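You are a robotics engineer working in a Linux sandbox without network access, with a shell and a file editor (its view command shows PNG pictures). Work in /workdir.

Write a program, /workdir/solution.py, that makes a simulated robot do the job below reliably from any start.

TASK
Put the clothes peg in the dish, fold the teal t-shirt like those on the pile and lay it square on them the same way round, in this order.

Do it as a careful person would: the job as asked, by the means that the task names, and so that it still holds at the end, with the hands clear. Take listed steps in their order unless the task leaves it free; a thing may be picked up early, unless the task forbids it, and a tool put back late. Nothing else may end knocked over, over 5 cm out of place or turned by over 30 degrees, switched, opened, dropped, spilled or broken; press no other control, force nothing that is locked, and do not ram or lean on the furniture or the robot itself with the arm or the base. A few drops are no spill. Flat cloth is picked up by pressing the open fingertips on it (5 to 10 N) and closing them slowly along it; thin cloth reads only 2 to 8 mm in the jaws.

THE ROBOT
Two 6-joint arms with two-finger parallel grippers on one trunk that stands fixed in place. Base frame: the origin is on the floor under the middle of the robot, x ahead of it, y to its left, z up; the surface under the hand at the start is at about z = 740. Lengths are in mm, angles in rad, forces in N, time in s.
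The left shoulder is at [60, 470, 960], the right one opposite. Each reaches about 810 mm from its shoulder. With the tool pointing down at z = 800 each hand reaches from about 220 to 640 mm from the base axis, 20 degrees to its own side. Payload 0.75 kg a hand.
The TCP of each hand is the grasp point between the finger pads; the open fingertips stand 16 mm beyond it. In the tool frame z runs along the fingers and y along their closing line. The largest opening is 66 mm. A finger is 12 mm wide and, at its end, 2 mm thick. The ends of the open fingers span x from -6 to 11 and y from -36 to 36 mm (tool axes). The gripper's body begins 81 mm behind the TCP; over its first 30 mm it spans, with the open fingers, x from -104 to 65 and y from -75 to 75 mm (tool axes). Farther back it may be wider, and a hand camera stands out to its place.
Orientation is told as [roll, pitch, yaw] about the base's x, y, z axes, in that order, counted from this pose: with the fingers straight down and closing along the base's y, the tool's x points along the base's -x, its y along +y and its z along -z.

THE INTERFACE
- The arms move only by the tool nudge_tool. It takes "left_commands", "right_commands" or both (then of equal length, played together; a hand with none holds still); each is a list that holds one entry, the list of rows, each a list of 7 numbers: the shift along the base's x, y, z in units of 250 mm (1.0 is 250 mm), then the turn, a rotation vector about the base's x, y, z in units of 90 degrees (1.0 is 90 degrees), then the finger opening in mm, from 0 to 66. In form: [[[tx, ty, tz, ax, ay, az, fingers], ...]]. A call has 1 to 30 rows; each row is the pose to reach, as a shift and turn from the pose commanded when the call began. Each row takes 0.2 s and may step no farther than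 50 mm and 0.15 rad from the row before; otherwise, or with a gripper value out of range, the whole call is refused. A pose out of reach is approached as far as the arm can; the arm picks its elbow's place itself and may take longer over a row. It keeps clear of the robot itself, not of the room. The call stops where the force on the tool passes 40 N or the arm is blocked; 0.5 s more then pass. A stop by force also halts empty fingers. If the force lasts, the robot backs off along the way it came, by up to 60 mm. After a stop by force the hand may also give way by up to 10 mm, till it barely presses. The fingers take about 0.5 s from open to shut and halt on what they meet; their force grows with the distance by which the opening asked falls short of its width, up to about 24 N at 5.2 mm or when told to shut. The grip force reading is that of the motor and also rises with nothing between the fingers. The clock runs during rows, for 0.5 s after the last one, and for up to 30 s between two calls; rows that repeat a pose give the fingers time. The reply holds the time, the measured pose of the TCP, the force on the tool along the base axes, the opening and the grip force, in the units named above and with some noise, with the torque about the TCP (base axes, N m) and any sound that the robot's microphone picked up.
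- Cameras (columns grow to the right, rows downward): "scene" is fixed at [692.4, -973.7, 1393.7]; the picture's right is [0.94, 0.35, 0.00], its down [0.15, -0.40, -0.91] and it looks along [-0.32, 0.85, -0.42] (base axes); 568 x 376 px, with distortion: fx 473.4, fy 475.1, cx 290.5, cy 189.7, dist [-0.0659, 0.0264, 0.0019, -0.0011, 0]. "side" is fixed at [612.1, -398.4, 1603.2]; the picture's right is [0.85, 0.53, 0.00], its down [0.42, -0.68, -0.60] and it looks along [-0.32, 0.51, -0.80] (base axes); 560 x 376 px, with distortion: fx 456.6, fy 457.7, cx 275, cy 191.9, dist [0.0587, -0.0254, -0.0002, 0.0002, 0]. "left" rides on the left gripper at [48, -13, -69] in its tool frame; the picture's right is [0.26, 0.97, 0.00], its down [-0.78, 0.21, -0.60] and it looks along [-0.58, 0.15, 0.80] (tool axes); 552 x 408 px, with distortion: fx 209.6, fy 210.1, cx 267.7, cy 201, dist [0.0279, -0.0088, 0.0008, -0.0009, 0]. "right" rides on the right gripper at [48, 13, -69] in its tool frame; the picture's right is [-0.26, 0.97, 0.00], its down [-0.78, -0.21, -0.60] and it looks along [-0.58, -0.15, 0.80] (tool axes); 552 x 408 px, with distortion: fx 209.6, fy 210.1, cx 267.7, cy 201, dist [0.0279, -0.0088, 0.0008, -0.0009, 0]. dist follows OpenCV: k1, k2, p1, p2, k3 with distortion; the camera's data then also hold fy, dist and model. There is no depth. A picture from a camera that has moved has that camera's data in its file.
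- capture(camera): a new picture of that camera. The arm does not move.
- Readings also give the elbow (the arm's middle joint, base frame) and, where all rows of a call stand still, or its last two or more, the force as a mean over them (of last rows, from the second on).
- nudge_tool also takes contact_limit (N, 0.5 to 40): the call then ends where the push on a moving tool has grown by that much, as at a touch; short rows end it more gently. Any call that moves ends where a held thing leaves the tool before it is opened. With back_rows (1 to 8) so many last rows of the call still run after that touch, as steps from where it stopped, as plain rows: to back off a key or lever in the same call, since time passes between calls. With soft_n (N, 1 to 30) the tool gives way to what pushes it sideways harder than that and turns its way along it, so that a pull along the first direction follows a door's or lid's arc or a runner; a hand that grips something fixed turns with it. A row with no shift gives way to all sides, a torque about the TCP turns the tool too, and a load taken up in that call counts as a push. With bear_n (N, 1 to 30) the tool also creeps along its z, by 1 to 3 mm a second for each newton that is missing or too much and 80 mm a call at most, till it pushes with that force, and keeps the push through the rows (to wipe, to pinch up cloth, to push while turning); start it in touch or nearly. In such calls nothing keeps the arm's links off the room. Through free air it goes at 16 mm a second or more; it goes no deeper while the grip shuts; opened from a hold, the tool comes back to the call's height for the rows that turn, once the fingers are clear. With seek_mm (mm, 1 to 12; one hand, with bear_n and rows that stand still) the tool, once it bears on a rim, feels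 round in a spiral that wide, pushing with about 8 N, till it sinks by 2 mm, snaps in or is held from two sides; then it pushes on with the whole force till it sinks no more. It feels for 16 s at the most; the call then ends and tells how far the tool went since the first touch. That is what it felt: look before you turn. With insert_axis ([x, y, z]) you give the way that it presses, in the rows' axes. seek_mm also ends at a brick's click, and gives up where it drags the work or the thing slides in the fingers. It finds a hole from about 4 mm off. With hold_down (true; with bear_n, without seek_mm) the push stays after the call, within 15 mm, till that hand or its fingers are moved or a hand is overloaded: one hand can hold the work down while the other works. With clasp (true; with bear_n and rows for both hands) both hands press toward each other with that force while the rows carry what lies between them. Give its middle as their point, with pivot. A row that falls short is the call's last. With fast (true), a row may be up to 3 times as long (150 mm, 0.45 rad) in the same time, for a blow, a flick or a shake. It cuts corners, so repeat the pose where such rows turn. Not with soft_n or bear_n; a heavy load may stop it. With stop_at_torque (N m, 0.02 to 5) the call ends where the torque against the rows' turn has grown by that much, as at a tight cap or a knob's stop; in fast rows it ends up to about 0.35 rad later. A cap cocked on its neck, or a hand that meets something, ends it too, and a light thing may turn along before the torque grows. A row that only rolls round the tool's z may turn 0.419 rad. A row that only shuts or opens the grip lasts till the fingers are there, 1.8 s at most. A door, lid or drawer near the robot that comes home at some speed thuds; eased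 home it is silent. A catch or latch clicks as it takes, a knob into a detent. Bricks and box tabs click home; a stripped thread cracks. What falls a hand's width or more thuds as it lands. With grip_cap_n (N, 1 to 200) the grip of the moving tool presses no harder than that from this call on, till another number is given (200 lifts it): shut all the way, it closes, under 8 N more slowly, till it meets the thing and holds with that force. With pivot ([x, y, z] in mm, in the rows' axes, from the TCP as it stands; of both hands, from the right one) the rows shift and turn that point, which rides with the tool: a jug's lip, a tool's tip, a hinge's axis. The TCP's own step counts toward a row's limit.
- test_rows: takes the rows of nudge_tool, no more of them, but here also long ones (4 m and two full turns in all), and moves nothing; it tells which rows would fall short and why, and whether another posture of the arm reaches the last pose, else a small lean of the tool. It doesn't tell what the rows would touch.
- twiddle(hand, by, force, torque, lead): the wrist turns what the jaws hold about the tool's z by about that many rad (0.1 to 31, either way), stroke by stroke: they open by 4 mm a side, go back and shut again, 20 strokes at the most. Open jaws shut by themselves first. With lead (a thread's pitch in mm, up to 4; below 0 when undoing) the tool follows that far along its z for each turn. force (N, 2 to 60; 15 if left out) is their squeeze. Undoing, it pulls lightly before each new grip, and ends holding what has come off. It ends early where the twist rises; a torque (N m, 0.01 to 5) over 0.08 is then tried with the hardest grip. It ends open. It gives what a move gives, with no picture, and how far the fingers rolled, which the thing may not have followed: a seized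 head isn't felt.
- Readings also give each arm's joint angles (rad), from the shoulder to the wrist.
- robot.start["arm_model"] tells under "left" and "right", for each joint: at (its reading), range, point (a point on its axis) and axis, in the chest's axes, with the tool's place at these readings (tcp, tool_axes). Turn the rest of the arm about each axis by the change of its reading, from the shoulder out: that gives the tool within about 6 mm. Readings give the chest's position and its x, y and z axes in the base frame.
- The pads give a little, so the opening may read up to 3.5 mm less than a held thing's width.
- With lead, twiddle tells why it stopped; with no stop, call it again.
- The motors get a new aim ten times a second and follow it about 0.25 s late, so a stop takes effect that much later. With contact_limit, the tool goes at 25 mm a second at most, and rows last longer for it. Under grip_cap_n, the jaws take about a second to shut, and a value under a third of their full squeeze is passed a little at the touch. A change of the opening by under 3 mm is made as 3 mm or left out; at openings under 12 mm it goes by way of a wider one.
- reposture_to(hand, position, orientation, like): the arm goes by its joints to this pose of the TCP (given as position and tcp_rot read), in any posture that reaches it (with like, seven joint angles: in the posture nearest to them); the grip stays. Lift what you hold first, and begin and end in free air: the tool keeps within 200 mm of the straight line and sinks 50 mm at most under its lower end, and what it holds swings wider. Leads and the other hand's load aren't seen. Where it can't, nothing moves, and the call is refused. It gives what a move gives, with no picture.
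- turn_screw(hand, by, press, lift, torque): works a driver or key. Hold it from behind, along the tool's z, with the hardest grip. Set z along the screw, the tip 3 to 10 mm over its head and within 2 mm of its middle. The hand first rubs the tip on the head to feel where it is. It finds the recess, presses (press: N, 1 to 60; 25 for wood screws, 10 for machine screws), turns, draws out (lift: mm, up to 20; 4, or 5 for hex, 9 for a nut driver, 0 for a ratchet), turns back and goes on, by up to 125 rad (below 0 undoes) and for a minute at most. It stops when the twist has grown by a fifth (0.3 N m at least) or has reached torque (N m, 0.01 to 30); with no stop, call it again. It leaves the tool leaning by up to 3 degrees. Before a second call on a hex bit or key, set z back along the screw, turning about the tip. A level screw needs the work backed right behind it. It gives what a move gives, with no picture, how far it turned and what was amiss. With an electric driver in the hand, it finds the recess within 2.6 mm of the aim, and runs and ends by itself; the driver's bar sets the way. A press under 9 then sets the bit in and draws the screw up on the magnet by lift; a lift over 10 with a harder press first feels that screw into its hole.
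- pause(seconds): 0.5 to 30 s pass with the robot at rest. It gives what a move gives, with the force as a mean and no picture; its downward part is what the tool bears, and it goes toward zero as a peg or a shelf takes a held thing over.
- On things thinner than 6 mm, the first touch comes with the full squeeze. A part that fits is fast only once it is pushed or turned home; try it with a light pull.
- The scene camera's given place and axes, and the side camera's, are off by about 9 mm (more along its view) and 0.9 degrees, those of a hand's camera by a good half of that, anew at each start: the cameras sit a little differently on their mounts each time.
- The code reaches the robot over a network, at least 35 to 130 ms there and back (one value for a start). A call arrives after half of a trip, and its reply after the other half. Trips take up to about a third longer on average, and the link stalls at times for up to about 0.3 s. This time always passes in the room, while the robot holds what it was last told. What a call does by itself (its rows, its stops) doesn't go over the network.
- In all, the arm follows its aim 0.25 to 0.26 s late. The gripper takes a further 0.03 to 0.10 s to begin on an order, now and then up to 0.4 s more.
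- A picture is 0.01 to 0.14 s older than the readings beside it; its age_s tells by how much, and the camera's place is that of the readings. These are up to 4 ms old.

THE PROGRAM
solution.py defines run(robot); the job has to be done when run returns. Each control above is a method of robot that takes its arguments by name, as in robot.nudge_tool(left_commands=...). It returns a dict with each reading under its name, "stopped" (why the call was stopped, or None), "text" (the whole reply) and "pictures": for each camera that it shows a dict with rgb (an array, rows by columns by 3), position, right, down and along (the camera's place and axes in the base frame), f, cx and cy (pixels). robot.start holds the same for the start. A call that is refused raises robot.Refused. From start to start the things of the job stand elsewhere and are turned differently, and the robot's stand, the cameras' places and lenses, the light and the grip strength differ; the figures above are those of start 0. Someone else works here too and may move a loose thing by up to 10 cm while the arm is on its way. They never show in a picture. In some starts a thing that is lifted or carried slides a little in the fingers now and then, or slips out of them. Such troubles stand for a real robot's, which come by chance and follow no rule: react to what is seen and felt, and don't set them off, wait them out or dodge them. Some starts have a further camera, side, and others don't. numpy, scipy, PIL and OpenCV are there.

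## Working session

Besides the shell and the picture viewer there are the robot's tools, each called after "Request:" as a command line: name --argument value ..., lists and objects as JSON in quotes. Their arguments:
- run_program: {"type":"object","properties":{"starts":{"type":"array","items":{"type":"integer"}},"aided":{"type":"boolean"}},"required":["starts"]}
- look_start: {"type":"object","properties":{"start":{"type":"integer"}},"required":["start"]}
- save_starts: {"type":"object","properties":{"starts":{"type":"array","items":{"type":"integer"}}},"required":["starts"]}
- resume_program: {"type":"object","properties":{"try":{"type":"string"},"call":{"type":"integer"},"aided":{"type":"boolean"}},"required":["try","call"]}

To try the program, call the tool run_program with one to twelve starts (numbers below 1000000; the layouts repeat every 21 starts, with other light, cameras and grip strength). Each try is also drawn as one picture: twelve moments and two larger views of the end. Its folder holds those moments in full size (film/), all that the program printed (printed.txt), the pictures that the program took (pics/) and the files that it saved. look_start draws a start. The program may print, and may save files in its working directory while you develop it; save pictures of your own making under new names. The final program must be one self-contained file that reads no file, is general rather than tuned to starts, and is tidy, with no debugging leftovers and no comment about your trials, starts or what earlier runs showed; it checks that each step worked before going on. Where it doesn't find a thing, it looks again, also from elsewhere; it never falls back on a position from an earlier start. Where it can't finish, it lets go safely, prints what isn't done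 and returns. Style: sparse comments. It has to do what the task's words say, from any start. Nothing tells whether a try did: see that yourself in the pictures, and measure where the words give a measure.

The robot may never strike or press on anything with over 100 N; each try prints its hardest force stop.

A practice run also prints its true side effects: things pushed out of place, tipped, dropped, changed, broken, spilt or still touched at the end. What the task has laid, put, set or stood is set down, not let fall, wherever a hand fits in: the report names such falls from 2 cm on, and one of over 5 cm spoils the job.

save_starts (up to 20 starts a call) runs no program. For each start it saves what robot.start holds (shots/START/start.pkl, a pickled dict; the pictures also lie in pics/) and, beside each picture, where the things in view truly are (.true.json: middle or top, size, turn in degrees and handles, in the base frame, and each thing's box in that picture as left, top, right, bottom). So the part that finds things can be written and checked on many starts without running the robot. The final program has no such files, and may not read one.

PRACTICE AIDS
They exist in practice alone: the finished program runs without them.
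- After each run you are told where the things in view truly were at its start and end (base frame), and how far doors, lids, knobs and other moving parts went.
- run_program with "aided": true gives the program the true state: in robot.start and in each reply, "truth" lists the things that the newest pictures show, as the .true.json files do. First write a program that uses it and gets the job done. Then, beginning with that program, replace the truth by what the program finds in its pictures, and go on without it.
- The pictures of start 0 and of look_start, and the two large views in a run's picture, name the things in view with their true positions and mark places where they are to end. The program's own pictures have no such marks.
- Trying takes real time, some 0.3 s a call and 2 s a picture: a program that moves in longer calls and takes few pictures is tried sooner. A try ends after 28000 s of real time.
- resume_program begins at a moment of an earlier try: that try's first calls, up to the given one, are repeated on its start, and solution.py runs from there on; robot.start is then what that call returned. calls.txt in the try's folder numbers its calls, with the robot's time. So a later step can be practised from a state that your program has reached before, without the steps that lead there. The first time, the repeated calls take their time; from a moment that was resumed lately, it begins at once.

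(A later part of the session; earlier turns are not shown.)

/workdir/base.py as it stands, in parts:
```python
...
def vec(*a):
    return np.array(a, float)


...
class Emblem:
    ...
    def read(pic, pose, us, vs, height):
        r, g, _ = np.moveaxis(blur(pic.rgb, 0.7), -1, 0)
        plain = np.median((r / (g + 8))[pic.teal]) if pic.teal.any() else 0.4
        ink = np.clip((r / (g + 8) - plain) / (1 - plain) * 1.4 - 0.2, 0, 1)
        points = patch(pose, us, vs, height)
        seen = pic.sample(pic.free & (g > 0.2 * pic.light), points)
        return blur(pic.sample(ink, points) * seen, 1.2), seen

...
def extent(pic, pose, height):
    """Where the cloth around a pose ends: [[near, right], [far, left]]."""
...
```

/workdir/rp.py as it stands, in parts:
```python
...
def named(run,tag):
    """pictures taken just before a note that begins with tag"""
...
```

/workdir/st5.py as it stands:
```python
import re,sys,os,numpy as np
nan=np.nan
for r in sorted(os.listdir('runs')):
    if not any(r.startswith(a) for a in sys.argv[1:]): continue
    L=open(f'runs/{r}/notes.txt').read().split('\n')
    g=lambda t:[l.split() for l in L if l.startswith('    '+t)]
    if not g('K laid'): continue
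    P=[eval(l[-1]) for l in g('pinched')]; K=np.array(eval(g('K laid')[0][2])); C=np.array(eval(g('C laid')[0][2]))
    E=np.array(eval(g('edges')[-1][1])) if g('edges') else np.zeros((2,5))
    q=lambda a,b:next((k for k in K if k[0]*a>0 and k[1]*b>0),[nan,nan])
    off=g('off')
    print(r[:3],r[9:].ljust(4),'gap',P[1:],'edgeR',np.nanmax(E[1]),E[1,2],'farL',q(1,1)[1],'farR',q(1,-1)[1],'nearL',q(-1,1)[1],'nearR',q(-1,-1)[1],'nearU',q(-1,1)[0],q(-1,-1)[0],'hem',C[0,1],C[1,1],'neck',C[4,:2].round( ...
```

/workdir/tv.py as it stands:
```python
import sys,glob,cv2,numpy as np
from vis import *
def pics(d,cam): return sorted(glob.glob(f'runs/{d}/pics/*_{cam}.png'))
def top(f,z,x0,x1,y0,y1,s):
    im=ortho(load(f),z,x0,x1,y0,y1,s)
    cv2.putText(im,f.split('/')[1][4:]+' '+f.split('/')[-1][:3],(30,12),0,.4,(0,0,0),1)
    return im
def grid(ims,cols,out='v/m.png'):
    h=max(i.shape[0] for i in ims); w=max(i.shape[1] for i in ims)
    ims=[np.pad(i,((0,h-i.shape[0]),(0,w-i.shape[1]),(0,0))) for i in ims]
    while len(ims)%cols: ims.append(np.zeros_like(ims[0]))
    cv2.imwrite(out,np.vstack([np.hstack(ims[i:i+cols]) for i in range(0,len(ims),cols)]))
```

```bash
cd /workdir && for r in 029_start163 030_start163 029_start174 031_start174 029_start177 032_start177; do echo == $r; ls runs/$r | tr '\n' ' '; echo; grep -hE "^(K|C) (laid|end)|(K|C) (laid|end)" runs/$r/notes* runs/$r/printed.txt 2>/dev/null | cut -c1-260; done; cat dev.py
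```

```text
== 029_start163
calls.txt cam003.npy cam012.npy cam018.npy cam021.npy cam023.npy cam025.npy cam034.npy cam047.npy cam050.npy cam052.npy cam068.npy cam070.npy cam073.npy cam076.npy cam078.npy cam098.npy cam101.npy cam114.npy film film.png notes.txt pics printed.txt snap_end.png snap_laid.png snap_pushed.png snap_strip_side.json snap_strip_side.png solution.py state_laid.pkl state_pinched.pkl 
    C laid [[73,17,57],[74,-42,46],[54,-25,56],[29,-63,68],[102,-1.44,43]] 815 [66,66] [[339,238,-2.0],[337,239,-4.0]]
    K laid [[88,-97],[101,86],[-104,85],[-114,-81]] [-14,-4.5] 0.27
    C end [[74,26,57],[76,-33,46],[54,-16,56],[31,-54,68],[103,8.8,43]] 815 [66,66] [[345,454,-1.00],[345,450,-1.00]]
    K end [[91,-88],[99,95],[-106,91],[-112,-76]] [-13,2.8] 0.27
== 030_start163
calls.txt cam002.npy cam015.npy film film.png notes.txt pics printed.txt snap_end.png snap_pushed.png solution.py 
    C end [[73,33,57],[73,-26,46],[53,-9.1,56],[28,-47,68],[102,15,43]] 815 [66,66] [[350,449,-1.00],[349,450,-1.00]]
    K end [[94,-75],[100,102],[-105,102],[-115,-64]] [-14,12] 0.27
== 029_start174
calls.txt cam002.npy cam017.npy cam025.npy cam031.npy cam033.npy cam035.npy cam038.npy cam040.npy cam042.npy cam052.npy cam066.npy cam069.npy cam071.npy cam084.npy cam086.npy cam089.npy cam092.npy cam094.npy cam114.npy cam121.npy cam124.npy cam139.npy film film.png notes.txt pics printed.txt snap_end.png snap_laid.png snap_patted.png snap_pushed.png snap_strip_side.json snap_strip_side.png solution.py state_laid.pkl state_pinched.pkl 
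    C laid [[70,10,47],[69,-86,46],[38,-11,56],[25,-65,61],[97,-7.3,43]] 822 [66,66] [[352,238,-1.00],[351,240,-3.0]]
    K laid [[91,-94],[96,81],[-104,77],[-107,-88]] [-20,-10] 0.28
    C end [[68,18,47],[65,-82,46],[37,-3.7,56],[25,-57,62],[96,1.35,43]] 820 [66,66] [[355,437,-2.0],[357,424,-4.0]]
    K end [[90,-85],[95,88],[-107,84],[-108,-83]] [-21,-2.7] 0.28
== 031_start174
calls.txt cam002.npy cam017.npy film film.png notes.txt pics printed.txt snap_end.png snap_pushed.png solution.py 
    C end [[70,12,47],[66,-85,46],[38,-9.3,56],[25,-63,62],[97,-5.3,43]] 821 [66,66] [[359,432,-1.00],[359,426,-4.0]]
    K end [[-108,-86],[90,-92],[98,83],[-103,80]] [-19,-7.3] 0.28
== 029_start177
calls.txt cam003.npy cam005.npy cam019.npy cam027.npy cam033.npy cam035.npy cam037.npy cam040.npy cam042.npy cam044.npy cam054.npy cam067.npy cam070.npy cam072.npy cam089.npy cam091.npy cam094.npy cam097.npy cam099.npy cam119.npy cam122.npy cam135.npy film film.png notes.txt pics printed.txt snap_end.png snap_laid.png snap_pushed.png snap_strip_side.json snap_strip_side.png solution.py state_laid.pkl state_pinched.pkl 
    C laid [[71,16,52],[71,-43,47],[45,-14,47],[35,-64,59],[99,-2.7,43]] 819 [66,66] [[353,239,1.00],[353,243,-1.00]]
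    K laid [[-118,-86],[93,-94],[96,85],[-110,71]] [-17,-6.7] 0.27
    C end [[69,24,51],[71,-35,46],[44,-6.8,47],[34,-56,59],[98,5.5,43]] 818 [66,66] [[339,453,5.0],[343,451,4.0]]
    K end [[-118,-81],[92,-85],[92,93],[-113,76]] [-19,-0.34] 0.27
== 032_start177
calls.txt cam002.npy cam015.npy film film.png notes.txt pics printed.txt snap_end.png snap_pushed.png solution.py 
    C end [[72,32,51],[69,-27,46],[44,3.9,47],[33,-45,59],[99,12,43]] 819 [66,66] [[348,448,4.0],[350,451,4.0]]
    K end [[-120,-60],[89,-78],[100,100],[-106,97]] [-17,14] 0.27
import numpy as np, time, sys, os, pickle, json
T0=time.time(); N=[0]; TRUTH=[[]]
def fmt(a):
    if isinstance(a,(np.ndarray,list,tuple)): return '['+','.join(fmt(x) for x in a)+']'
    if isinstance(a,dict): return ' '.join(f'{k}:{fmt(v)}' for k,v in a.items())
    if isinstance(a,(float,np.floating)): return f'{a:.0f}' if abs(a)>=10 else f'{a:.1f}' if abs(a)>=2 else f'{a:.2f}'
    return str(a)
def note(*a):
    with open('notes.txt','a') as f: print('   ',*map(fmt,a),file=f)
def who():
    f=sys._getframe(2); o=[]
    while f and f.f_code.co_name!='run':
        if f.f_code.co_name not in('move','play','go','shift','<dictcomp>'): o.append(f.f_code.co_name)
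        f=f.f_back
    return '<'.join(o[:2])
def log(s,hands):
    N[0]+=1; L=s.last
    o=f"[{N[0]}] {who()} t={L['time_s']:.0f}"
    f=lambda v:','.join(f'{x:.0f}' for x in v)
    for h in hands: o+=f" |{h[0]} {f(s.tip(h))} lag={f(s.aim(h)-s.tip(h))} F={f(L[h+'_ft_force'])} gap={L[h+'_finger_gap']}"
    extra=[l.replace('out of reach, approached as far as the arm can','OUT')[:150] for l in L['text'].split('\n') if not l.startswith(('left_','right_','chest','time_s','stops so')) and 'joints allow' not in l]
    with open('notes.txt','a') as f: print(o,*extra,file=f)
def seen(reply,pic):
    N[0]+=1; TRUTH[0]=reply.get('truth',[]); pic.n=N[0]
    np.save(f'cam{N[0]:03d}.npy',np.vstack([pic.eye,pic.axes.T,pic.pivot]))
    with open('notes.txt','a') as f: print(f'[{N[0]}] pic {pic.hand} {who()}',file=f)
def snap(robot,tag,cams=('side',)):
    for c in cams:
        try: r=robot.capture(camera=c)
        except robot.Refused: r=robot.capture(camera='scene')
        N[0]+=1; TRUTH[0]=r.get('truth',[])
        import cv2
        for k,p in r['pictures'].items():
            cv2.imwrite(f'snap_{tag}_{k}.png',np.asarray(p['rgb'])[:,:,::-1])
            json.dump({a:(np.asarray(b).tolist()) for a,b in p.items() if a!='rgb'},open(f'snap_{tag}_{k}.json','w'))
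    for t in TRUTH[0]:
        if t['name']=='teal t-shirt': note('TRUE',tag,'shirt',t['own_corners'],'neck',t['neck'],'top',t['top_z'])
        elif t['name'].startswith('folded'): note('TRUE',tag,'pile',t['centre'],t['yaw']+90)
def variant():
    return int(os.getcwd().split('start')[-1].split('_')[0])//21

def save(job,tag):
    a=job.arms
    d={k:v for k,v in job.__dict__.items() if k not in('robot','arms') and type(v).__name__!='Emblem'}
    em={k:v.__dict__ for k,v in job.__dict__.items() if type(v).__name__=='Emblem'}
    pickle.dump((d,em,{k:({h:x.__dict__ for h,x in v.items()} if k=='skew' else v) for k,v in a.__dict__.items() if k not in('robot','last')}),open(f'state_{tag}.pkl','wb'))
    note('SAVED',tag,'after call',N[0])
def restore(job,tag,run,Emblem):
    import glob
    k=os.getcwd().split('start')[-1].split('_')[0]
    d,em,a=pickle.load(open(f'/workdir/runs/{run}_start{k}/state_{tag}.pkl','rb'))
    for h,x in a.pop('skew').items(): job.arms.skew[h].__dict__.update(x)
    job.__dict__.update(d); job.arms.__dict__.update(a)
    for n,v in em.items():
        e=Emblem.__new__(Emblem); e.__dict__.update(v); setattr(job,n,e)

def corners(job,tag,yaw=None):
    import cv2
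    from base import local,vec,HANDS
    robot,arms=job.robot,job.arms
    r=robot.capture(camera='side' if 'side' in robot.start['pictures'] or job.__dict__.get('has_side') else 'scene'); N[0]+=1
    p=next(iter(r['pictures'].values()))
    cv2.imwrite(f'snap_{tag}.png',np.asarray(p['rgb'])[:,:,::-1])
    T=r.get('truth',[]); t=[t for t in T if t['name']=='teal t-shirt']
    if not t: return
    t=t[0]; P=sorted([t for t in T if t['name'].startswith('folded')],key=lambda t:-t['centre'][2])
    if yaw is None:
        if not P: return
        pose=vec(*P[0]['centre'][:2],np.radians(P[0]['yaw']+90))
    else: pose=vec(*((arms.tip('left')+arms.tip('right'))/2)[:2],yaw)
    note('C',tag,[[*local(pose,vec(*c)),c[2]-740] for c in t['own_corners']+[t['neck']]],t['top_z'],[arms.gap(h) for h in HANDS], [[*q['centre'][:2],q['yaw']+90] for q in P] if yaw is None else '')
    if tag in('laid','end','patted'): note('K',tag,[local(pose,vec(*c)) for c in t['corners']],local(pose,vec(*t['centre'])),t['lies_open'])

PROBE=[None]
def probe(tag,hands):
    if PROBE[0] is None: return
    from base import local,vec,place,FOLD,SIDE,PUFF
    job,views=PROBE[0]; arms=job.arms
    for h in hands:
        tw=dict(arms.twist); pic=arms.look(h); arms.twist=tw
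        tip=pic.pivot+pic.axes@__import__('base').camera_mount(h)[1].T@vec(2.5,0,16)
        pic.eye=pic.eye+(0,0,740+5-tip[2])
        seen=job.emblem.locate(pic,views[h],place(views[h],FOLD,SIDE[h]*70),PUFF)
        note('P',tag,h,None if seen is None else (local(seen,tip),seen[2]),pic.score,views[h][2],local(views[h],tip))
    t=[t for t in TRUTH[0] if t['name']=='teal t-shirt']
    if t: note('T',tag,[local(job.strip,vec(*c)) for c in t[0]['own_corners']+[t[0]['neck']]])

def true_peg():
    return [[*t['centre'],np.radians(t['yaw']+180),t['tilt']] for t in TRUTH[0] if t['name']=='clothes peg']
```

```bash
cd /workdir && cat runs/032_start177/notes.txt | cut -c1-200; echo; grep -n "push_pile" runs/029_start177/notes.txt | tail -14 | cut -c1-200; ls runs/032_start177/film
```

```text
[1] push_pile<move_pile t=230 |l 358,124,843 lag=2,-5,-3 F=-5,7,0 gap=66.0
    look left [0.11,0.14] [2.6,-1.92,-1.62] [4.9,0.34,-11]
[2] pic left look<push_pile
    edge [358,231,0.01] None 79
[3] push_pile<move_pile t=232 |l 359,122,762 lag=1,-0,-6 F=1,-2,2 gap=66.0
[4] press<push_pile t=233 |l 359,122,741 lag=1,-1,-9 F=0,0,12 gap=66.0
[5] push_pile<move_pile t=234 |l 356,143,746 lag=3,-5,0 F=-6,7,2 gap=65.9
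[6] push_pile<move_pile t=236 |l 353,163,741 lag=6,-2,5 F=4,-8,-2 gap=66.0
[7] push_pile<move_pile t=238 |l 352,201,744 lag=6,-2,5 F=5,-7,-4 gap=65.9
[8] push_pile<move_pile t=240 |l 352,238,746 lag=5,-1,3 F=4,-6,-5 gap=66.0
[9] push_pile<move_pile t=242 |l 351,275,746 lag=5,0,3 F=4,-5,-3 gap=66.0
[10] push_pile<move_pile t=244 |l 350,313,748 lag=5,1,1 F=5,-5,-4 gap=66.0
[11] push_pile<move_pile t=246 |l 350,350,750 lag=4,2,-1 F=3,-5,-4 gap=66.0
[12] push_pile<move_pile t=248 |l 347,324,888 lag=3,-3,2 F=-0,0,-4 gap=66.0
    C pushed [[72,32,51],[69,-27,46],[44,3.9,47],[33,-45,59],[99,12,43]] 819 [66,66] [[348,448,4.0],[350,451,4.0]]
[14] overview<see t=250 |l 378,468,1093 lag=1,1,-3 F=-5,-1,-4 gap=66.0
    look left None [3.0,0.03,-0.57] [4.9,0.34,-11]
[15] pic left look<overview
    pile [347,450,0.07] [353,456,-0.00] [355,452,0.04]
    C end [[72,32,51],[69,-27,46],[44,3.9,47],[33,-45,59],[99,12,43]] 819 [66,66] [[348,448,4.0],[350,451,4.0]]
    K end [[-120,-60],[89,-78],[100,100],[-106,97]] [-17,14] 0.27

120:[85] push_pile<move_pile t=162 |l 346,341,747 lag=4,-3,-3 F=-5,5,4 gap=65.9
121:[86] push_pile<move_pile t=164 |l 341,370,887 lag=3,1,3 F=-1,-0,-4 gap=65.9
175:[121] push_pile<move_pile t=229 |l 357,124,843 lag=2,-5,-3 F=-5,6,1 gap=66.0
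177:[122] pic left look<push_pile
179:[123] push_pile<move_pile t=231 |l 359,122,761 lag=1,0,-5 F=1,-2,2 gap=66.0
180:[124] press<push_pile t=232 |l 359,122,741 lag=1,-0,-8 F=0,-0,11 gap=66.0
181:[125] push_pile<move_pile t=233 |l 354,138,741 lag=5,0,5 F=6,-8,-1 gap=66.0
182:[126] push_pile<move_pile t=234 |l 352,161,744 lag=7,-1,5 F=5,-7,-3 gap=66.0
183:[127] push_pile<move_pile t=237 |l 353,199,746 lag=5,0,3 F=4,-5,-2 gap=65.9
184:[128] push_pile<move_pile t=239 |l 352,237,747 lag=5,-0,2 F=4,-5,-3 gap=66.0
185:[129] push_pile<move_pile t=241 |l 351,275,747 lag=5,0,2 F=5,-6,-4 gap=66.0
186:[130] push_pile<move_pile t=243 |l 350,312,748 lag=5,2,1 F=5,-4,-4 gap=66.0
187:[131] push_pile<move_pile t=245 |l 349,350,750 lag=5,2,-1 F=4,-5,-3 gap=66.0
188:[132] push_pile<move_pile t=246 |l 346,324,888 lag=4,-4,2 F=-1,-0,-4 gap=66.0
00_0s.png
01_19s.png
02_32s.png
03_50s.png
04_64s.png
05_93s.png
06_118s.png
07_141s.png
08_157s.png
09_196s.png
10_221s.png
11_250s.png
```

View /workdir/runs/032_start177/film.png

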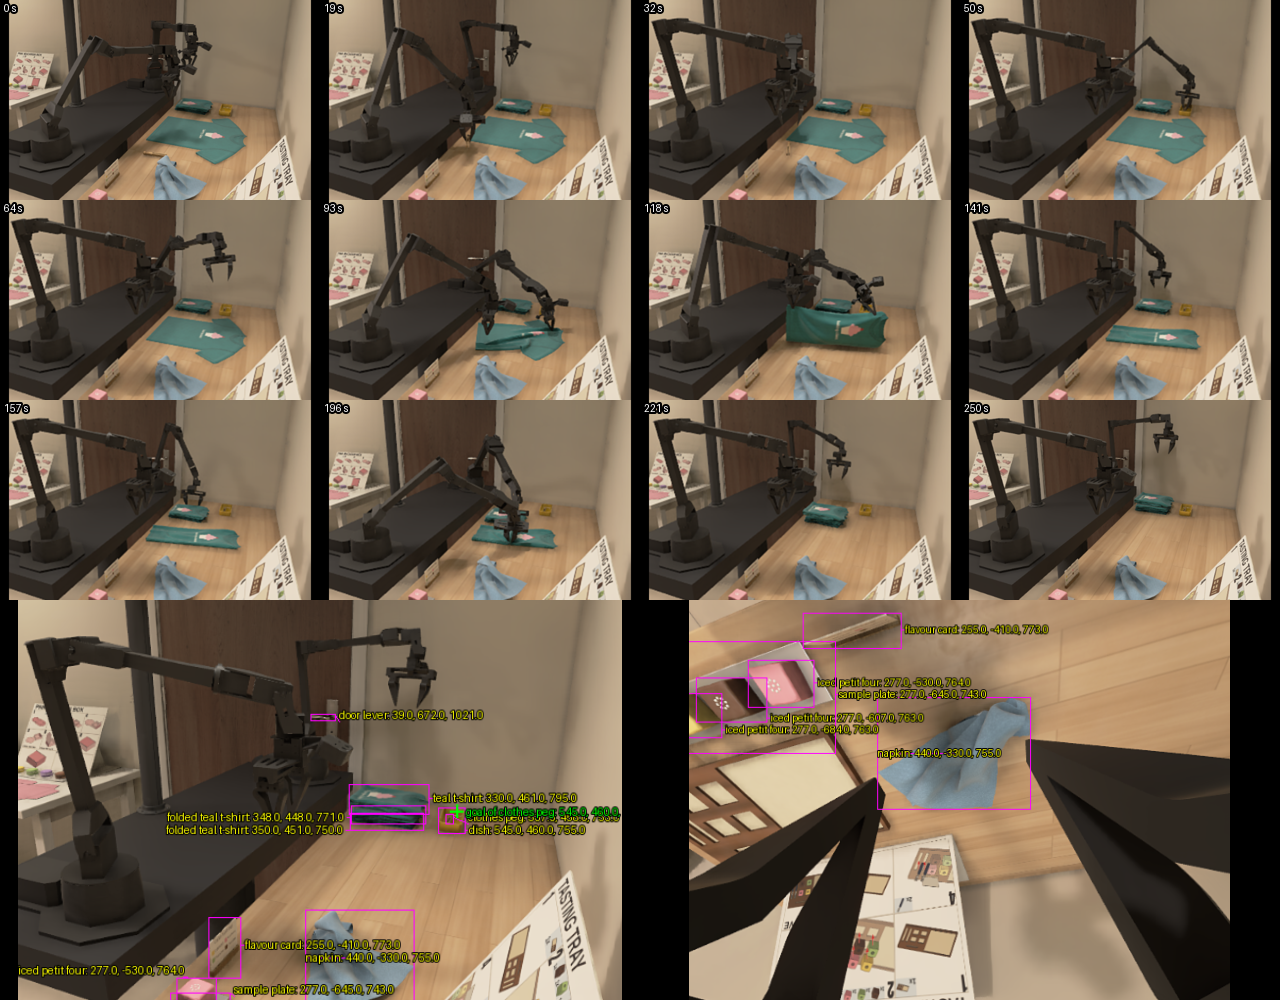

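```bash
cd /workdir && grep -h "edges" runs/029_*/notes.txt runs/028_*/notes.txt 2>/dev/null | cut -c1-120; python3 st5.py 029; cat c_arm.py
```

```text
    edges [[88,85,85,88,nan],[87,85,82,79,79]]
    edges [[nan,89,88,87,nan],[86,86,85,83,83]]
    edges [[101,96,92,89,nan],[68,76,82,86,93]]
    edges [[94,86,83,86,nan],[90,89,88,87,89]]
    edges [[94,92,89,85,nan],[94,93,92,92,94]]
    edges [[97,91,89,86,90],[81,80,82,80,83]]
    edges [[87,85,85,89,nan],[86,84,82,76,75]]
    edges [[83,83,84,88,nan],[87,85,86,82,81]]
029 127  gap [[4.5, 3.4], [6.4, 6.6]] edgeR 87.0 82.0 farL 97 farR -69 nearL 74 nearR -86 nearU -120 -105 hem 34.0 1.42 neck [88.  2.] 0.19 -0.72 53
029 163  gap [[3.3, 3.0], [7.4, 6.7]] edgeR 86.0 85.0 farL 86 farR -97 nearL 85 nearR -81 nearU -104 -114 hem 17.0 -42.0 neck [102.  -1.] 0.84 -1.88 57
029 170  gap [[4.3, 3.1], [7.0, 5.5]] edgeR 93.0 82.0 farL 95 farR -67 nearL 75 nearR -89 nearU -116 -99 hem 23.0 4.7 neck [90. -3.] -0.82 2.9 57
029 171  gap [[3.2, 3.1], [6.3, 6.1]] edgeR 90.0 88.0 farL 106 farR -74 nearL 77 nearR -83 nearU -109 -110 hem 38.0 -20.0 neck [99. 23.] 0.14 0.39 55
029 172  gap [[3.5, 3.5], [6.6, 5.3]] edgeR 94.0 92.0 farL 92 farR -84 nearL 92 nearR -87 nearU -107 -110 hem 32.0 -65.0 neck [104.   6.] 0.70 -1.72 63
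029 174  gap [[3.4, 3.1], [7.1, 6.1]] edgeR 83 82 farL 81 farR -94 nearL 77 nearR -88 nearU -104 -107 hem 10.0 -86.0 neck [97. -7.] -1.51 -1.23 56
029 175  gap [[4.5, 3.1], [4.5, 5.9]] edgeR 86.0 82.0 farL 95 farR -93 nearL 80 nearR -75 nearU -106 -111 hem 27.0 -28.0 neck [102.  -3.] -0.69 -2.9 54
029 177  gap [[3.6, 3.8], [7.5, 6.4]] edgeR 87.0 86.0 farL 85 farR -94 nearL 71 nearR -86 nearU -110 -118 hem 16.0 -43.0 neck [99. -3.] 2.4 -0.35 58


# -------------------------------------------------------------------- arms

class Trouble(Exception):
    pass


def tool(yaw, lean=0.0):
    """Tool axes with the fingers leaning toward the heading yaw and closing across it."""
    return turn(0, 0, yaw) @ turn(0, -lean, 0) @ DOWN


def yaw_of(R):
    return np.arctan2(-R[0, 1], R[1, 1])


def other(hand):
    return HANDS[hand == "left"]


def from_shoulder(hand, p):
    return np.asarray(p) - (60, 470 * SIDE[hand], 960)


def bearing(hand, p):
    d = from_shoulder(hand, p)
    return np.arctan2(d[1], d[0])


def lean_and_yaw(hand, p, R):
    """R as a tilt and a yaw; the yaw is counted so that the wrist never turns through its stop."""
    axis = np.cross((0, 0, -1), R[:, 2])
    tilt = axis / np.sinc(np.arccos(np.clip(-R[2, 2], -1, 1)) / PI)
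    yaw = rotvec(turn(-tilt) @ R @ DOWN)[2]
    return *tilt, bearing(hand, p) + wrap(yaw - bearing(hand, p))


def wrist_of(hand, tip, R):
    return from_shoulder(hand, tip - R @ (TIP + (0, 0, 200)))


def slack(hand, tip, R):
    """How far the wrist stays inside the arm's reach."""
    w = wrist_of(hand, tip, R)
    r = np.hypot(w[0], w[1])
    low = 300 - np.hypot(r - 302.4, w[2] - 46.3) if w[2] < 90 and r > 302 else np.inf
    return min(600 - np.linalg.norm(w), low)


def within_reach(hand, tip, R):
    """R, leaned away from the shoulder as far as the reach asks."""
    if slack(hand, tip, R) >= 11:
        return R
    axis = unit(np.cross(R[:, 2], from_shoulder(hand, tip)))
    for angle in np.arange(0, 1.6, 0.005):
        if not slack(hand, tip, turn(axis * angle) @ R) < min(11, slack(hand, tip, turn(axis * (angle + 0.05)) @ R)):
            break
    return turn(axis * angle) @ R


def level_grip(hand, p, yaw, lean=0.0):
    """Tool axes near (yaw, lean) that reach p with both fingertips on the table."""
    options = [(d, a) for d in np.arange(-1.52, 1.53, 0.04) for a in np.arange(-0.66, 0.67, 0.02)]
    for d, a in sorted(options, key=lambda o: 2 * o[0] ** 2 + (o[1] - lean) ** 2):
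        if slack(hand, at(p, -8), tool(yaw + d, a)) >= 16:
            return tool(yaw + d, a)
    raise Trouble(f"the {hand} hand cannot reach [{p[0]:.0f}, {p[1]:.0f}]")


def rows_needed(start, end):
    (a, A, _), (b, B, _) = start, end
    return int(max(np.linalg.norm(rotvec(B @ A.T)) / 0.147, np.linalg.norm(b - B @ TIP - a + A @ TIP) / 49)) + 1


def between(start, end, f):
    (a, A, ga), (b, B, gb) = start, end
    return a + (b - a) * f, turn(rotvec(B @ A.T) * f) @ A, ga + (gb - ga) * f


class Skew:
    """How a hand is turned from its reading: offsets of its joints and its camera, fitted to the table's grain."""

    def __init__(self, hand):
        self.hand, self.offsets, self.seen = hand, np.zeros(7), np.zeros((0, 8))

    def levers(self, tip, R):
        w, up = wrist_of(self.hand, tip, R), vec(0, 0, 1)
        pitch = unit(np.cross(up, w))
        forearm = turn(pitch * np.arccos(min(np.linalg.norm(w) / 606, 1))) @ unit(w)
        axes = [up, pitch, forearm, unit(np.cross(forearm, R[:, 2])), R[:, 2], R[:, 0], R[:, 1]]
        return np.array(axes).T * np.radians([0.5, 0.8, 2.2, 1.6, 1.8, 0.6, 0.6])

    def of_camera(self, tip, R):
        return self.levers(tip, R) @ self.offsets

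    def of_fingers(self, tip, R):
        return turn(self.levers(tip, R)[:, :5] @ self.offsets[:5])

    def undone(self, tip, R):
        """The axes to ask for so that the fingers truly stand as R."""
        return self.of_fingers(tip, self.of_fingers(tip, R).T @ R).T @ R

    def learn(self, tip, R, about_x_and_z):
        self.seen = np.vstack([self.seen, np.c_[self.levers(tip, R)[::2], about_x_and_z]])
        A, y, weight = self.seen[:, :7], self.seen[:, 7], 1
        for _ in range(5):
            self.offsets = np.linalg.solve((A.T * weight) @ A + 0.005 ** 2 * np.eye(7), (A.T * weight) @ y)
            weight = 1 / (1 + ((A @ self.offsets - y) / 0.01) ** 2)


class Arms:
    """Both arms, moved by their fingertips. A pose is (tip, axes, opening); None keeps a part as it is."""

    def __init__(self, robot):
        self.robot, self.last = robot, robot.start
        self.skew = {h: Skew(h) for h in HANDS}
        self.mount = {h: None for h in HANDS}
        self.command = {h: self.reading(h) for h in HANDS}
        self.opening = {h: OPEN if self.gap(h) > 8 else 0.0 for h in HANDS}

    def reading(self, hand):
        R = Rotation.from_euler("xyz", self.last[hand + "_tcp_rot"]).as_matrix() @ DOWN
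        return vec(*self.last[hand + "_position"]), R

    def tip(self, hand):
        tcp, R = self.reading(hand)
        return tcp + R @ TIP

    def aim(self, hand):
        tcp, R = self.command[hand]
        return tcp + R @ TIP

    def axes(self, hand):
        R = self.command[hand][1]
        return self.skew[hand].of_fingers(self.aim(hand), R) @ R

    def gap(self, hand):
        return self.last[hand + "_finger_gap"]

    def play(self, paths, **options):
        """Runs rows of poses; False if the robot ended them early."""
        count = max(map(len, paths.values()))
        for first in range(0, count, 30):
            commands, ends = {}, {}
            for hand, path in paths.items():
                tcp0, R0 = self.command[hand]
                rows, ends[hand] = [], []
                for tip, R, opening in (path + path[-1:] * count)[first:min(first + 30, count)]:
                    tcp = tip - R @ TIP
                    ends[hand].append((tcp, R))
                    rows.append(np.r_[(tcp - tcp0) / 250, rotvec(R @ R0.T) / (PI / 2), opening].tolist())
                commands[hand + "_commands"] = [rows]
            self.last = self.robot.nudge_tool(**commands, **options)
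            short = re.findall(r"(left|right) hand out of reach.*?row (\d+).*?short by ([\d.]+) mm", self.last["text"])
            last_row = min([int(row) for _, row, _ in short] + [len(rows)]) - 1
            for hand in paths:
                self.command[hand] = self.reading(hand) if self.last["stopped"] else ends[hand][last_row]
                self.opening[hand] = commands[hand + "_commands"][0][last_row][-1]
            for hand, _, miss in short:
                (tcp, R), asked = self.reading(hand), self.command[hand][0]
                away = tcp + (0, 0, 8) - asked
                self.command[hand] = asked + away * min(1, float(miss) / np.linalg.norm(away)), R
            dev.log(self, paths)  # dev
            if short or self.last["stopped"]:
                return False
        return True

    def move(self, ways, step=45.0, **options):
        """Straight lines through each hand's poses, in step with each other."""
        paths = {h: [(self.aim(h), self.command[h][1], self.opening[h])] for h in ways}
        here = {h: paths[h][0] for h in ways}
        for poses in zip(*ways.values()):
            there = {}
            for h, (p, R, g) in zip(ways, poses):
                p = here[h][0] if p is None else p
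                there[h] = p, here[h][1] if R is None else self.skew[h].undone(p, R), here[h][2] if g is None else g
            ends = {h: [np.r_[p, g, lean_and_yaw(h, p, R)] for p, R, g in (here[h], there[h])] for h in ways}
            n = int(max(max(np.linalg.norm(b[:3] - a[:3]) / step, np.linalg.norm(b[4:] - a[4:]) / 0.14)
                        for a, b in ends.values())) + 1
            for f in np.arange(1, n + 1) / n:
                row = {h: a + (b - a) * f for h, (a, b) in ends.items()}
                row = {h: (q[:3], within_reach(h, q[:3], turn(q[4:7]) @ tool(q[7])), q[3]) for h, q in row.items()}
                parts = max(rows_needed(paths[h][-1], row[h]) for h in ways)
                for h in ways:
                    paths[h] += [between(paths[h][-1], row[h], k / parts) for k in range(1, parts + 1)]
            here = there
        return self.play({h: paths[h][1:] for h in ways}, **options)

    def shift(self, shifts, opening=None):
        return self.move({h: [(self.aim(h) + d, None, opening)] for h, d in shifts.items()})

    def go(self, hand, *poses, step=45.0, **options):
        return self.move({hand: list(poses)}, step, **options)

    def follow(self, ways, step=25.0):
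        """Like move, but halts at each pose to make up for how far the soft joints hang below their aim."""
        for poses in zip(*ways.values()):
            sag = {h: (0, 0, np.clip(self.aim(h)[2] - self.tip(h)[2], -4, 20)) for h in ways}
            self.move({h: [(p + sag[h], R, g)] for h, (p, R, g) in zip(ways, poses)}, step)
            if self.last["stopped"]:
                return

    def press(self, heights, force, **options):
        """Lowers the fingertips onto surfaces at about these heights till they bear on them."""
        drops = {h: self.tip(h)[2] - TABLE - height + 2 for h, height in heights.items()}
        for _ in range(4):
            self.move({h: [(self.aim(h) - (0, 0, d), None, None)] for h, d in drops.items()}, 15, **options)
            push = {h: self.last[h + "_ft_force"][2] for h in drops}
            drops = {h: force + 3 - f for h, f in push.items() if f < force and self.aim(h)[2] > TABLE + heights[h] - 24}
            if not drops:
                break

    def picture(self, data, hand):
        pic = Picture(data, hand)
        if self.gap(hand) > 63:
            if self.mount[hand] is None:
                self.mount[hand] = mount_shift(pic)
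            pic.mask_fingers(np.zeros(3) if self.mount[hand] is None else self.mount[hand])
        skew, pose = self.skew[hand], (pic.pivot, pic.tool)
        expected = skew.of_camera(*pose)
        pic.correct(turn(expected), np.zeros(3) if self.mount[hand] is None else self.mount[hand])
        rest = grain_turn(pic)
        if rest is not None:
            skew.learn(*pose, expected[::2] + rest)
            pic.correct(turn(skew.of_camera(*pose) - expected))
        dev.note("look", hand, rest if rest is None else np.degrees(rest), np.degrees(skew.of_camera(*pose)), self.mount[hand])  # dev
        return pic

    def look(self, hand):
        reply = self.robot.capture(camera=hand)
        pic = self.picture(reply["pictures"][hand], hand)
        dev.seen(reply, pic)  # dev
        return pic

    def overview(self, hand, p, yaw, lean, distance, ahead=0.3):
        """A picture of p from above, with the fingers out of the way."""
        R = tool(yaw, lean)
        tip = p + R @ (TIP - camera_mount(hand)[0] - distance * unit(vec(-ahead, 0.05 * SIDE[hand], 1)))
        self.rise(hand, 170)
        self.go(hand, (tip, R, OPEN))
        return self.look(hand)

    def rise(self, hand, height):
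        if self.aim(hand)[2] < TABLE + height - 20:
            self.go(hand, (at(self.aim(hand), height), None, None))

    def park(self, hand):
        if SIDE[hand] * self.aim(hand)[1] < 290 or self.aim(hand)[2] < TABLE + 170:
            self.rise(hand, 130)
            self.go(hand, (vec(330, 330 * SIDE[hand], TABLE + 240), tool(0), OPEN))

    def pinch(self, grips, height, width):
        """Pinches up cloth at (point, axes) for each hand; gives where the fingertips touched it."""
        self.move({h: [(at(p, height + 55), R, width), (at(p, height + 15), R, width)] for h, (p, R) in grips.items()}, 25)
        self.press({h: height for h in grips}, 9)
        touched = {h: at(self.tip(h), 0) for h in grips}
        closing = [*np.arange(width - 5, 2, -5), 0, 0, 0]
        if not self.play({h: [(self.aim(h) - (0, 0, 1.5 + 0.7 * (i % 2)), self.command[h][1], g) for i, g in enumerate(closing)]
                          for h in grips}):
            self.shift({h: (0, 0, -5) for h in grips}, 0)
        self.move({h: [(at(self.aim(h), height + 42), None, 0)] for h in grips}, 25)
        return touched

    def smooth(self, hands, height, width):
        """Presses a pinch of cloth back down and spreads it out again."""
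        self.press({h: height for h in hands}, 6)
        self.move({h: [(None, None, g) for g in np.linspace(12, width, 8)] for h in hands})
        self.shift({h: (0, 0, 70) for h in hands})

    def holds(self, hand):
        return self.opening[hand] < 8 and self.gap(hand) > 1.5

    def let_go(self, hands, opening=30.0, lift=70.0):
        self.move({h: [(self.aim(h) + (0, 0, z), None, opening) for z in (1, 2, 3, lift)] for h in hands}, 25)
```

```bash
cd /workdir && for r in runs/029_* runs/026_* runs/025_*; do [ -f $r/notes.txt ] && { echo == $r; grep -E "^ +(packet|C laid|C patted|C end)" $r/notes.txt | sed -E 's/^ +C (laid|patted|end) \[\[.*\],(\[[^]]*\])\] ([0-9]+) .*/   C \1 neck \2 top \3/' | cut -c1-150; }; done 2>/dev/null | head -120
```

```text
== runs/029_start127
    packet [321,219,0.11] [[-0.24,-8.0],-0.03] 0.92 [[-24,4.0],[-2.0,8.0]] [319,225,0.10]
   C laid neck [88,1.85,43] top 819
    packet [321,219,0.11] [[-2.00,-0.09],0.04] 0.92 [[-28,6.0],[-2.0,16]] [319,224,0.10]
   C patted neck [86,11,43] top 818
    packet [321,219,0.11] [[-2.00,-0.09],0.04] 0.92 [[-28,6.0],[-2.0,16]] [319,225,0.10]
   C patted neck [86,10,43] top 819
   C end neck [83,17,43] top 819
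== runs/029_start163
    packet [343,240,-0.03] [[8.1,-3.8],0.03] 0.92 [[-14,-10],[14,0.00]] [347,238,-0.07]
   C laid neck [102,-1.44,43] top 815
   C end neck [103,8.8,43] top 815
== runs/029_start170
    packet [362,245,0.02] [[4.5,-3.4],0.13] 0.81 [[-16,-4.0],[2.0,4.0]] [352,246,0.07]
   C laid neck [90,-2.6,52] top 829
   C end neck [88,4.5,51] top 828
== runs/029_start171
    packet [330,225,0.06] [[3.3,6.4],0.12] 0.94 [[-26,0.00],[6.0,14]] [332,232,0.13]
   C laid neck [99,23,43] top 826
    packet [330,225,0.06] [[3.8,-8.1],-0.03] 0.95 [[-26,-6.0],[4.0,4.0]] [331,224,0.08]
   C patted neck [100,5.8,43] top 826
    packet [330,225,0.06] [[4.0,0.18],0.04] 0.96 [[-26,-4.0],[6.0,10]] [331,228,0.11]
   C patted neck [100,14,43] top 825
   C end neck [97,19,43] top 825
== runs/029_start172
    packet [359,252,-0.00] [[3.7,4.3],0.07] 0.93 [[-20,-4.0],[12,6.0]] [358,252,0.01]
   C laid neck [104,5.8,43] top 817
    packet [359,252,-0.00] [[4.0,-4.0],-0.00] 0.92 [[-22,-8.0],[10,4.0]] [356,247,-0.02]
   C patted neck [103,-2.2,43] top 816
   C end neck [102,5.8,43] top 816
== runs/029_start174
    packet [354,235,-0.01] [[2.4,-5.8],0.07] 0.91 [[-16,-24],[6.0,-4.0]] [349,229,0.03]
   C laid neck [97,-7.3,43] top 822
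    packet [354,235,-0.01] [[-0.21,1.99],0.10] 0.91 [[-20,-20],[4.0,2.0]] [349,233,0.05]
   C patted neck [97,-3.3,43] top 821
   C end neck [96,1.35,43] top 820
== runs/029_start175
    packet [362,231,0.00] [[4.3,-5.8],0.04] 0.92 [[-14,-4.0],[6.0,6.0]] [365,229,0.01]
   C laid neck [102,-3.0,43] top 819
   C end neck [100,6.3,43] top 819
== runs/029_start177
    packet [356,235,0.02] [[2.3,-5.9],0.04] 0.92 [[-20,-8.0],[8.0,-4.0]] [358,231,0.01]
   C laid neck [99,-2.7,43] top 819
   C end neck [98,5.5,43] top 818
== runs/026_start110
   C end neck [320,-339,2.0] top 748
== runs/026_start127
    packet [330,226,0.11] [[7.5,17],0.15] 0.87 [[-14,-8.0],[8.0,18]] [324,231,0.13]
   C laid neck [100,32,43] top 821
   C end neck [99,37,43] top 821
== runs/026_start130
    packet [357,247,-0.02] [[7.8,4.4],0.04] 0.92 [[-10,-6.0],[10,10]] [354,245,-0.07]
   C laid neck [103,6.6,43] top 817
   C end neck [102,12,43] top 817
== runs/026_start138
    packet [324,223,0.11] [[14,-7.4],0.04] 0.85 [[-8.0,-14],[8.0,-4.0]] [331,219,-0.00]
   C laid neck [103,-9.8,46] top 818
   C end neck [101,0.47,45] top 818
== runs/026_start142
    packet [342,233,-0.01] [[7.4,5.0],0.13] 0.92 [[-18,2.0],[14,14]] [350,240,0.03]
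   C laid neck [108,15,43] top 815
   C end neck [107,23,43] top 815
== runs/026_start143
    packet [354,251,0.00] [[4.7,-9.7],0.07] 0.94 [[-24,-24],[14,2.0]] [363,242,-0.04]
   C laid neck [107,-9.0,43] top 824
    packet [354,251,0.00] [[4.4,-5.7],0.07] 0.93 [[-24,-16],[14,8.0]] [362,246,-0.02]
   C patted neck [106,-7.0,43] top 823
   C end neck [106,-0.75,43] top 822
== runs/026_start145
    packet [355,241,-0.03] [[16,1.44],0.09] 0.92 [[-8.0,-6.0],[18,18]] [367,242,-0.08]
   C laid neck [111,-0.12,43] top 819
   C end neck [112,7.2,43] top 818
== runs/026_start52
    packet [334,231,0.01] [[5.8,2.6],0.10] 0.95 [[-16,-10],[4.0,12]] [333,234,0.06]
   C laid neck [98,3.0,43] top 822
   C end neck [97,11,43] top 822
== runs/025_start130
== runs/025_start138
== runs/025_start24
== runs/025_start29
== runs/025_start30
== runs/025_start34
```

```bash
cd /workdir && cat look3.py && cat c_vis2.py
```

```text
import sys
from rp import *
A=[]
for r in sys.argv[1:]:
    G=[vec(*eval(l.split()[1])) for l in open(f'runs/{r}/notes.txt') if l.startswith('    packet')]
    for p,g in zip(named(r,'packet'),G):
        im=frame(p,g,48,(135,-135),(130,-130),1.35); draw(im,np.array([(110,90),(110,-90),(-110,-90),(-110,90)]),135,130,1.35); cv2.putText(im,r[:3]+r[9:],(5,15),0,.5,(255,255,255),1); A.append(im)
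grid(A,8,'v/m.png')


def patch(pose, us, vs, height):
    """Grid of base-frame points over a thing, rows along u and columns along v."""
    return place(pose, us[:, None, None], vs[None, :, None], height)


def find_peg(pic, near, radius, trust=0.0):
    """Pose of the peg, headed toward its knob: a short dark slot between two wooden legs.

    trust is the score that a knob gains by pointing the same way as in near.
    """
    span = np.arange(-radius - 80, radius + 80.0)
    points = patch((*near[:2], 0), span, span, 12)
    sharp = np.linalg.norm(points - pic.eye, axis=-1) < 560
    light = pic.sample(np.log(pic.rgb[..., 0] + 12.0), points)
    wood = pic.sample(pic.warm & pic.free & ~pic.yellow, points) * sharp
    centre, size = (len(span) / 2, len(span) / 2), light.shape

    def shifted(a, du, dv):
        return np.roll(a, (-du, -dv), (0, 1))

    def slots(angle):
        M = cv2.getRotationMatrix2D(centre, -np.degrees(angle), 1)
        grey, warm = (cv2.warpAffine(a, M, size) for a in (light, wood))
        line, legs = cv2.blur(grey, (3, 15)), cv2.blur(warm, (3, 45))
        depth = np.minimum(shifted(line, 0, 5), shifted(line, 0, -5)) - line
        inner = [shifted(depth, d, 0) for d in (-18, 0, 18)]
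        score = 0.5 * (np.min(inner, 0) + np.mean(inner, 0))
        score -= np.clip(np.maximum(shifted(depth, 45, 0), shifted(depth, -45, 0)), 0, 9)
        score *= (np.minimum(shifted(legs, 0, 5), shifted(legs, 0, -5)) > 0.8) & inside
        i, j = np.unravel_index(score.argmax(), size)
        return score[i, j], angle, i, j

    inside = np.hypot(span[:, None], span) < radius
    best = max(map(slots, np.arange(0, PI, PI / 24)), key=lambda s: s[0])
    score, angle, i, j = max(map(slots, best[1] + np.arange(-3, 4) * 0.025), key=lambda s: s[0])
    pic.score = score  # dev
    if score < 0.17:
        return None
    slot = place((*near[:2], angle), span[i], span[j])[:2]
    fits = [peg_beyond(pic, vec(*slot, yaw)) for yaw in (angle, angle + PI)]
    pic.odds = sorted(f[0] for f in fits)[::-1]  # dev
    score, pose = max(fits, key=lambda f: f[0] + (trust and trust * np.cos(f[1][2] - near[2])))
    return pose if score > 12 else None


def peg_beyond(pic, slot):
    """Score and pose of a peg whose knob lies ahead of the slot: a cleft, then a round body between two flanks."""
    us = np.arange(-85, 86.0)
    points = patch(slot, us, np.arange(-16, 17.0), 12)
    grey = cv2.blur(pic.sample(np.log(pic.rgb.sum(-1) + 30.0), points), (1, 5))
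    seen = morph(pic.sample(pic.free, points) > 0.9, cv2.MORPH_ERODE, 3)[:, 7:26].all(1)
    slope = np.abs(cv2.Sobel(grey, -1, 1, 0))
    flanks = np.minimum(slope[:, 6:13].max(1), slope[:, 20:27].max(1))
    depth = np.minimum(grey[:, 10:13].max(1), grey[:, 20:23].max(1)) - grey[:, 15:18].mean(1)
    flanks, depth = (a / max(np.median(a[np.abs(us) < 20]), 0.02) for a in (flanks, depth))
    cleft = seen * (np.clip(depth, 0, 0.7) - 0.35)
    body = seen * (np.clip(flanks, 0, 0.5) + np.clip(-depth, -0.5, 0.25) - 0.35)
    score, u = max((cleft[np.abs(us - u + 21) < 29].sum() + body[np.abs(us - u - 26) < 18].sum(), u) for u in range(42))
    return score, vec(*place(slot, u, 0)[:2], slot[2])


def room_beside(pic, peg):
    """How far the table is bare on both sides of the peg's middle."""
    vs = np.r_[-40:-10, 11:41].astype(float)
    taken = pic.sample(pic.free & ~pic.warm | pic.dish, patch(peg, np.arange(-12, 13, 4.0), vs, 2))
    return np.abs(vs[taken.mean(0) > 0.3]).min(initial=40)


class Emblem:
    """The print on a shirt, remembered from one picture to find the shirt's pose in others."""

    def __init__(self, pic, pose, us, height):
        self.us, self.vs = np.arange(*us, 2.0), np.arange(-66, 67, 2.0)
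        self.ink, self.seen = self.read(pic, pose, self.us, self.vs, height)

    @staticmethod
    def read(pic, pose, us, vs, height):
        r, g, _ = np.moveaxis(blur(pic.rgb, 0.7), -1, 0)
        plain = np.median((r / (g + 8))[pic.teal]) if pic.teal.any() else 0.4
        ink = np.clip((r / (g + 8) - plain) / (1 - plain) * 1.4 - 0.2, 0, 1)
        points = patch(pose, us, vs, height)
        seen = pic.sample(pic.free & (g > 0.2 * pic.light), points)
        return blur(pic.sample(ink, points) * seen, 1.2), seen

    def locate(self, pic, guess, focus, height, margin=20):
        us, vs = (a[0] + 2.0 * np.arange(-margin, len(a) + margin) for a in (self.us, self.vs))
        u, v = local(guess, focus)
        weight = np.float32(self.seen / (1 + ((self.us[:, None] - u) ** 2 + (self.vs - v) ** 2) / 70 ** 2))
        best = (0.55, None)
        for yaw in np.arange(-0.15, 0.151, 0.015):
            pose = vec(*place((*focus[:2], guess[2] + yaw), -u, -v)[:2], guess[2] + yaw)
            ink, seen = self.read(pic, pose, us, vs, height)
            both, theirs, mine = (cv2.matchTemplate(a, b * weight, cv2.TM_CCORR) for a, b in
                                  ((ink, self.ink), (ink * ink, np.float32(1)), (seen, self.ink ** 2)))
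            score = both / np.sqrt(np.abs(theirs * mine) + 1)
            i, j = np.unravel_index(score.argmax(), score.shape)
            if score[i, j] > best[0]:
                best = (score[i, j], vec(*place(pose, 2 * (i - margin), 2 * (j - margin))[:2], pose[2]))
        pic.score = best[0]  # dev
        return best[1]


def edge_of(pic, pose, u, side, height=4.0):
    """How far from a thing's centre line the cloth ends at u on that side, or None."""
    vs = np.arange(56, 170.0)
    points = patch(pose, u + np.arange(-24, 25, 4.0), side * vs, height)
    bare = (pic.sample(pic.warm & pic.free, points) > 0.5) & (pic.sample(pic.teal, points) < 0.5)
    cloth = pic.sample(pic.teal & pic.free, points) > 0.5
    found = [vs[i] - 1 for i, row in zip(bare.argmax(1), cloth) if row[max(i - 8, 0):i].any()]
    return np.median(found) if len(found) > 3 else None


def extent(pic, pose, height):
    """Where the cloth around a pose ends: [[near, right], [far, left]]."""
    span = np.arange(-190, 191, 2.0)
    cloth = morph(pic.sample(pic.teal & pic.free, patch(pose, span, span, height)) > 0.5, cv2.MORPH_OPEN, 2)
    labels = cv2.connectedComponents(cloth.astype(np.uint8))[1]
    points = span[np.argwhere(labels == np.bincount(labels[cloth], minlength=1).argmax())]
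    return np.array([points.min(0), points.max(0)])
```

```bash
cd /workdir && cat > t12.py <<'E'
import sys,re
from rp import *
for r in sys.argv[1:]:
    L=open(f'runs/{r}/notes.txt').read().split('\n')
    G=[vec(*eval(l.split()[1])) for l in L if l.startswith('    packet')]
    K=[eval(l.split()[2]) for l in L if l.startswith('    K laid')]
    B=[l for l in L if l.startswith('    bare')]
    p,g=named(r,'packet')[0],G[0]
    k=np.array(K[0])
    print(r,B[-1].split()[1],[extent(p,g,h).ravel().astype(int).tolist() for h in (45,70)],'true',k.min(0),k.max(0))
E
python3 t12.py $(ls runs | grep ^029)
```

```text
029_start127 [[321,219,0.11],[[-110,-92],[106,92]]] [[-134, -88, 104, 100], [-122, -82, 100, 94]] true [-120  -86] [97 97]
029_start163 [[343,240,-0.03],[[-112,-90],[104,90]]] [[-126, -100, 118, 90], [-116, -94, 112, 84]] true [-114  -97] [101  86]
029_start170 [[362,245,0.02],[[-112,-90],[110,92]]] [[-128, -94, 112, 96], [-118, -88, 106, 90]] true [-116  -89] [101  95]
029_start171 [[330,225,0.06],[[-110,-90],[106,90]]] [[-136, -90, 114, 104], [-124, -86, 108, 96]] true [-110  -83] [ 97 106]
029_start172 [[359,252,-0.00],[[-110,-90],[104,90]]] [[-130, -94, 116, 96], [-120, -88, 110, 90]] true [-110  -87] [102  92]
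029_start174 [[354,235,-0.01],[[-112,-90],[106,90]]] [[-128, -114, 112, 88], [-118, -108, 106, 82]] true [-107  -94] [96 81]
029_start175 [[362,231,0.00],[[-112,-90],[106,90]]] [[-126, -92, 112, 96], [-116, -86, 108, 90]] true [-111  -93] [95 95]
029_start177 [[356,235,0.02],[[-112,-90],[106,92]]] [[-132, -98, 114, 88], [-122, -92, 108, 82]] true [-118  -94] [96 85]
```

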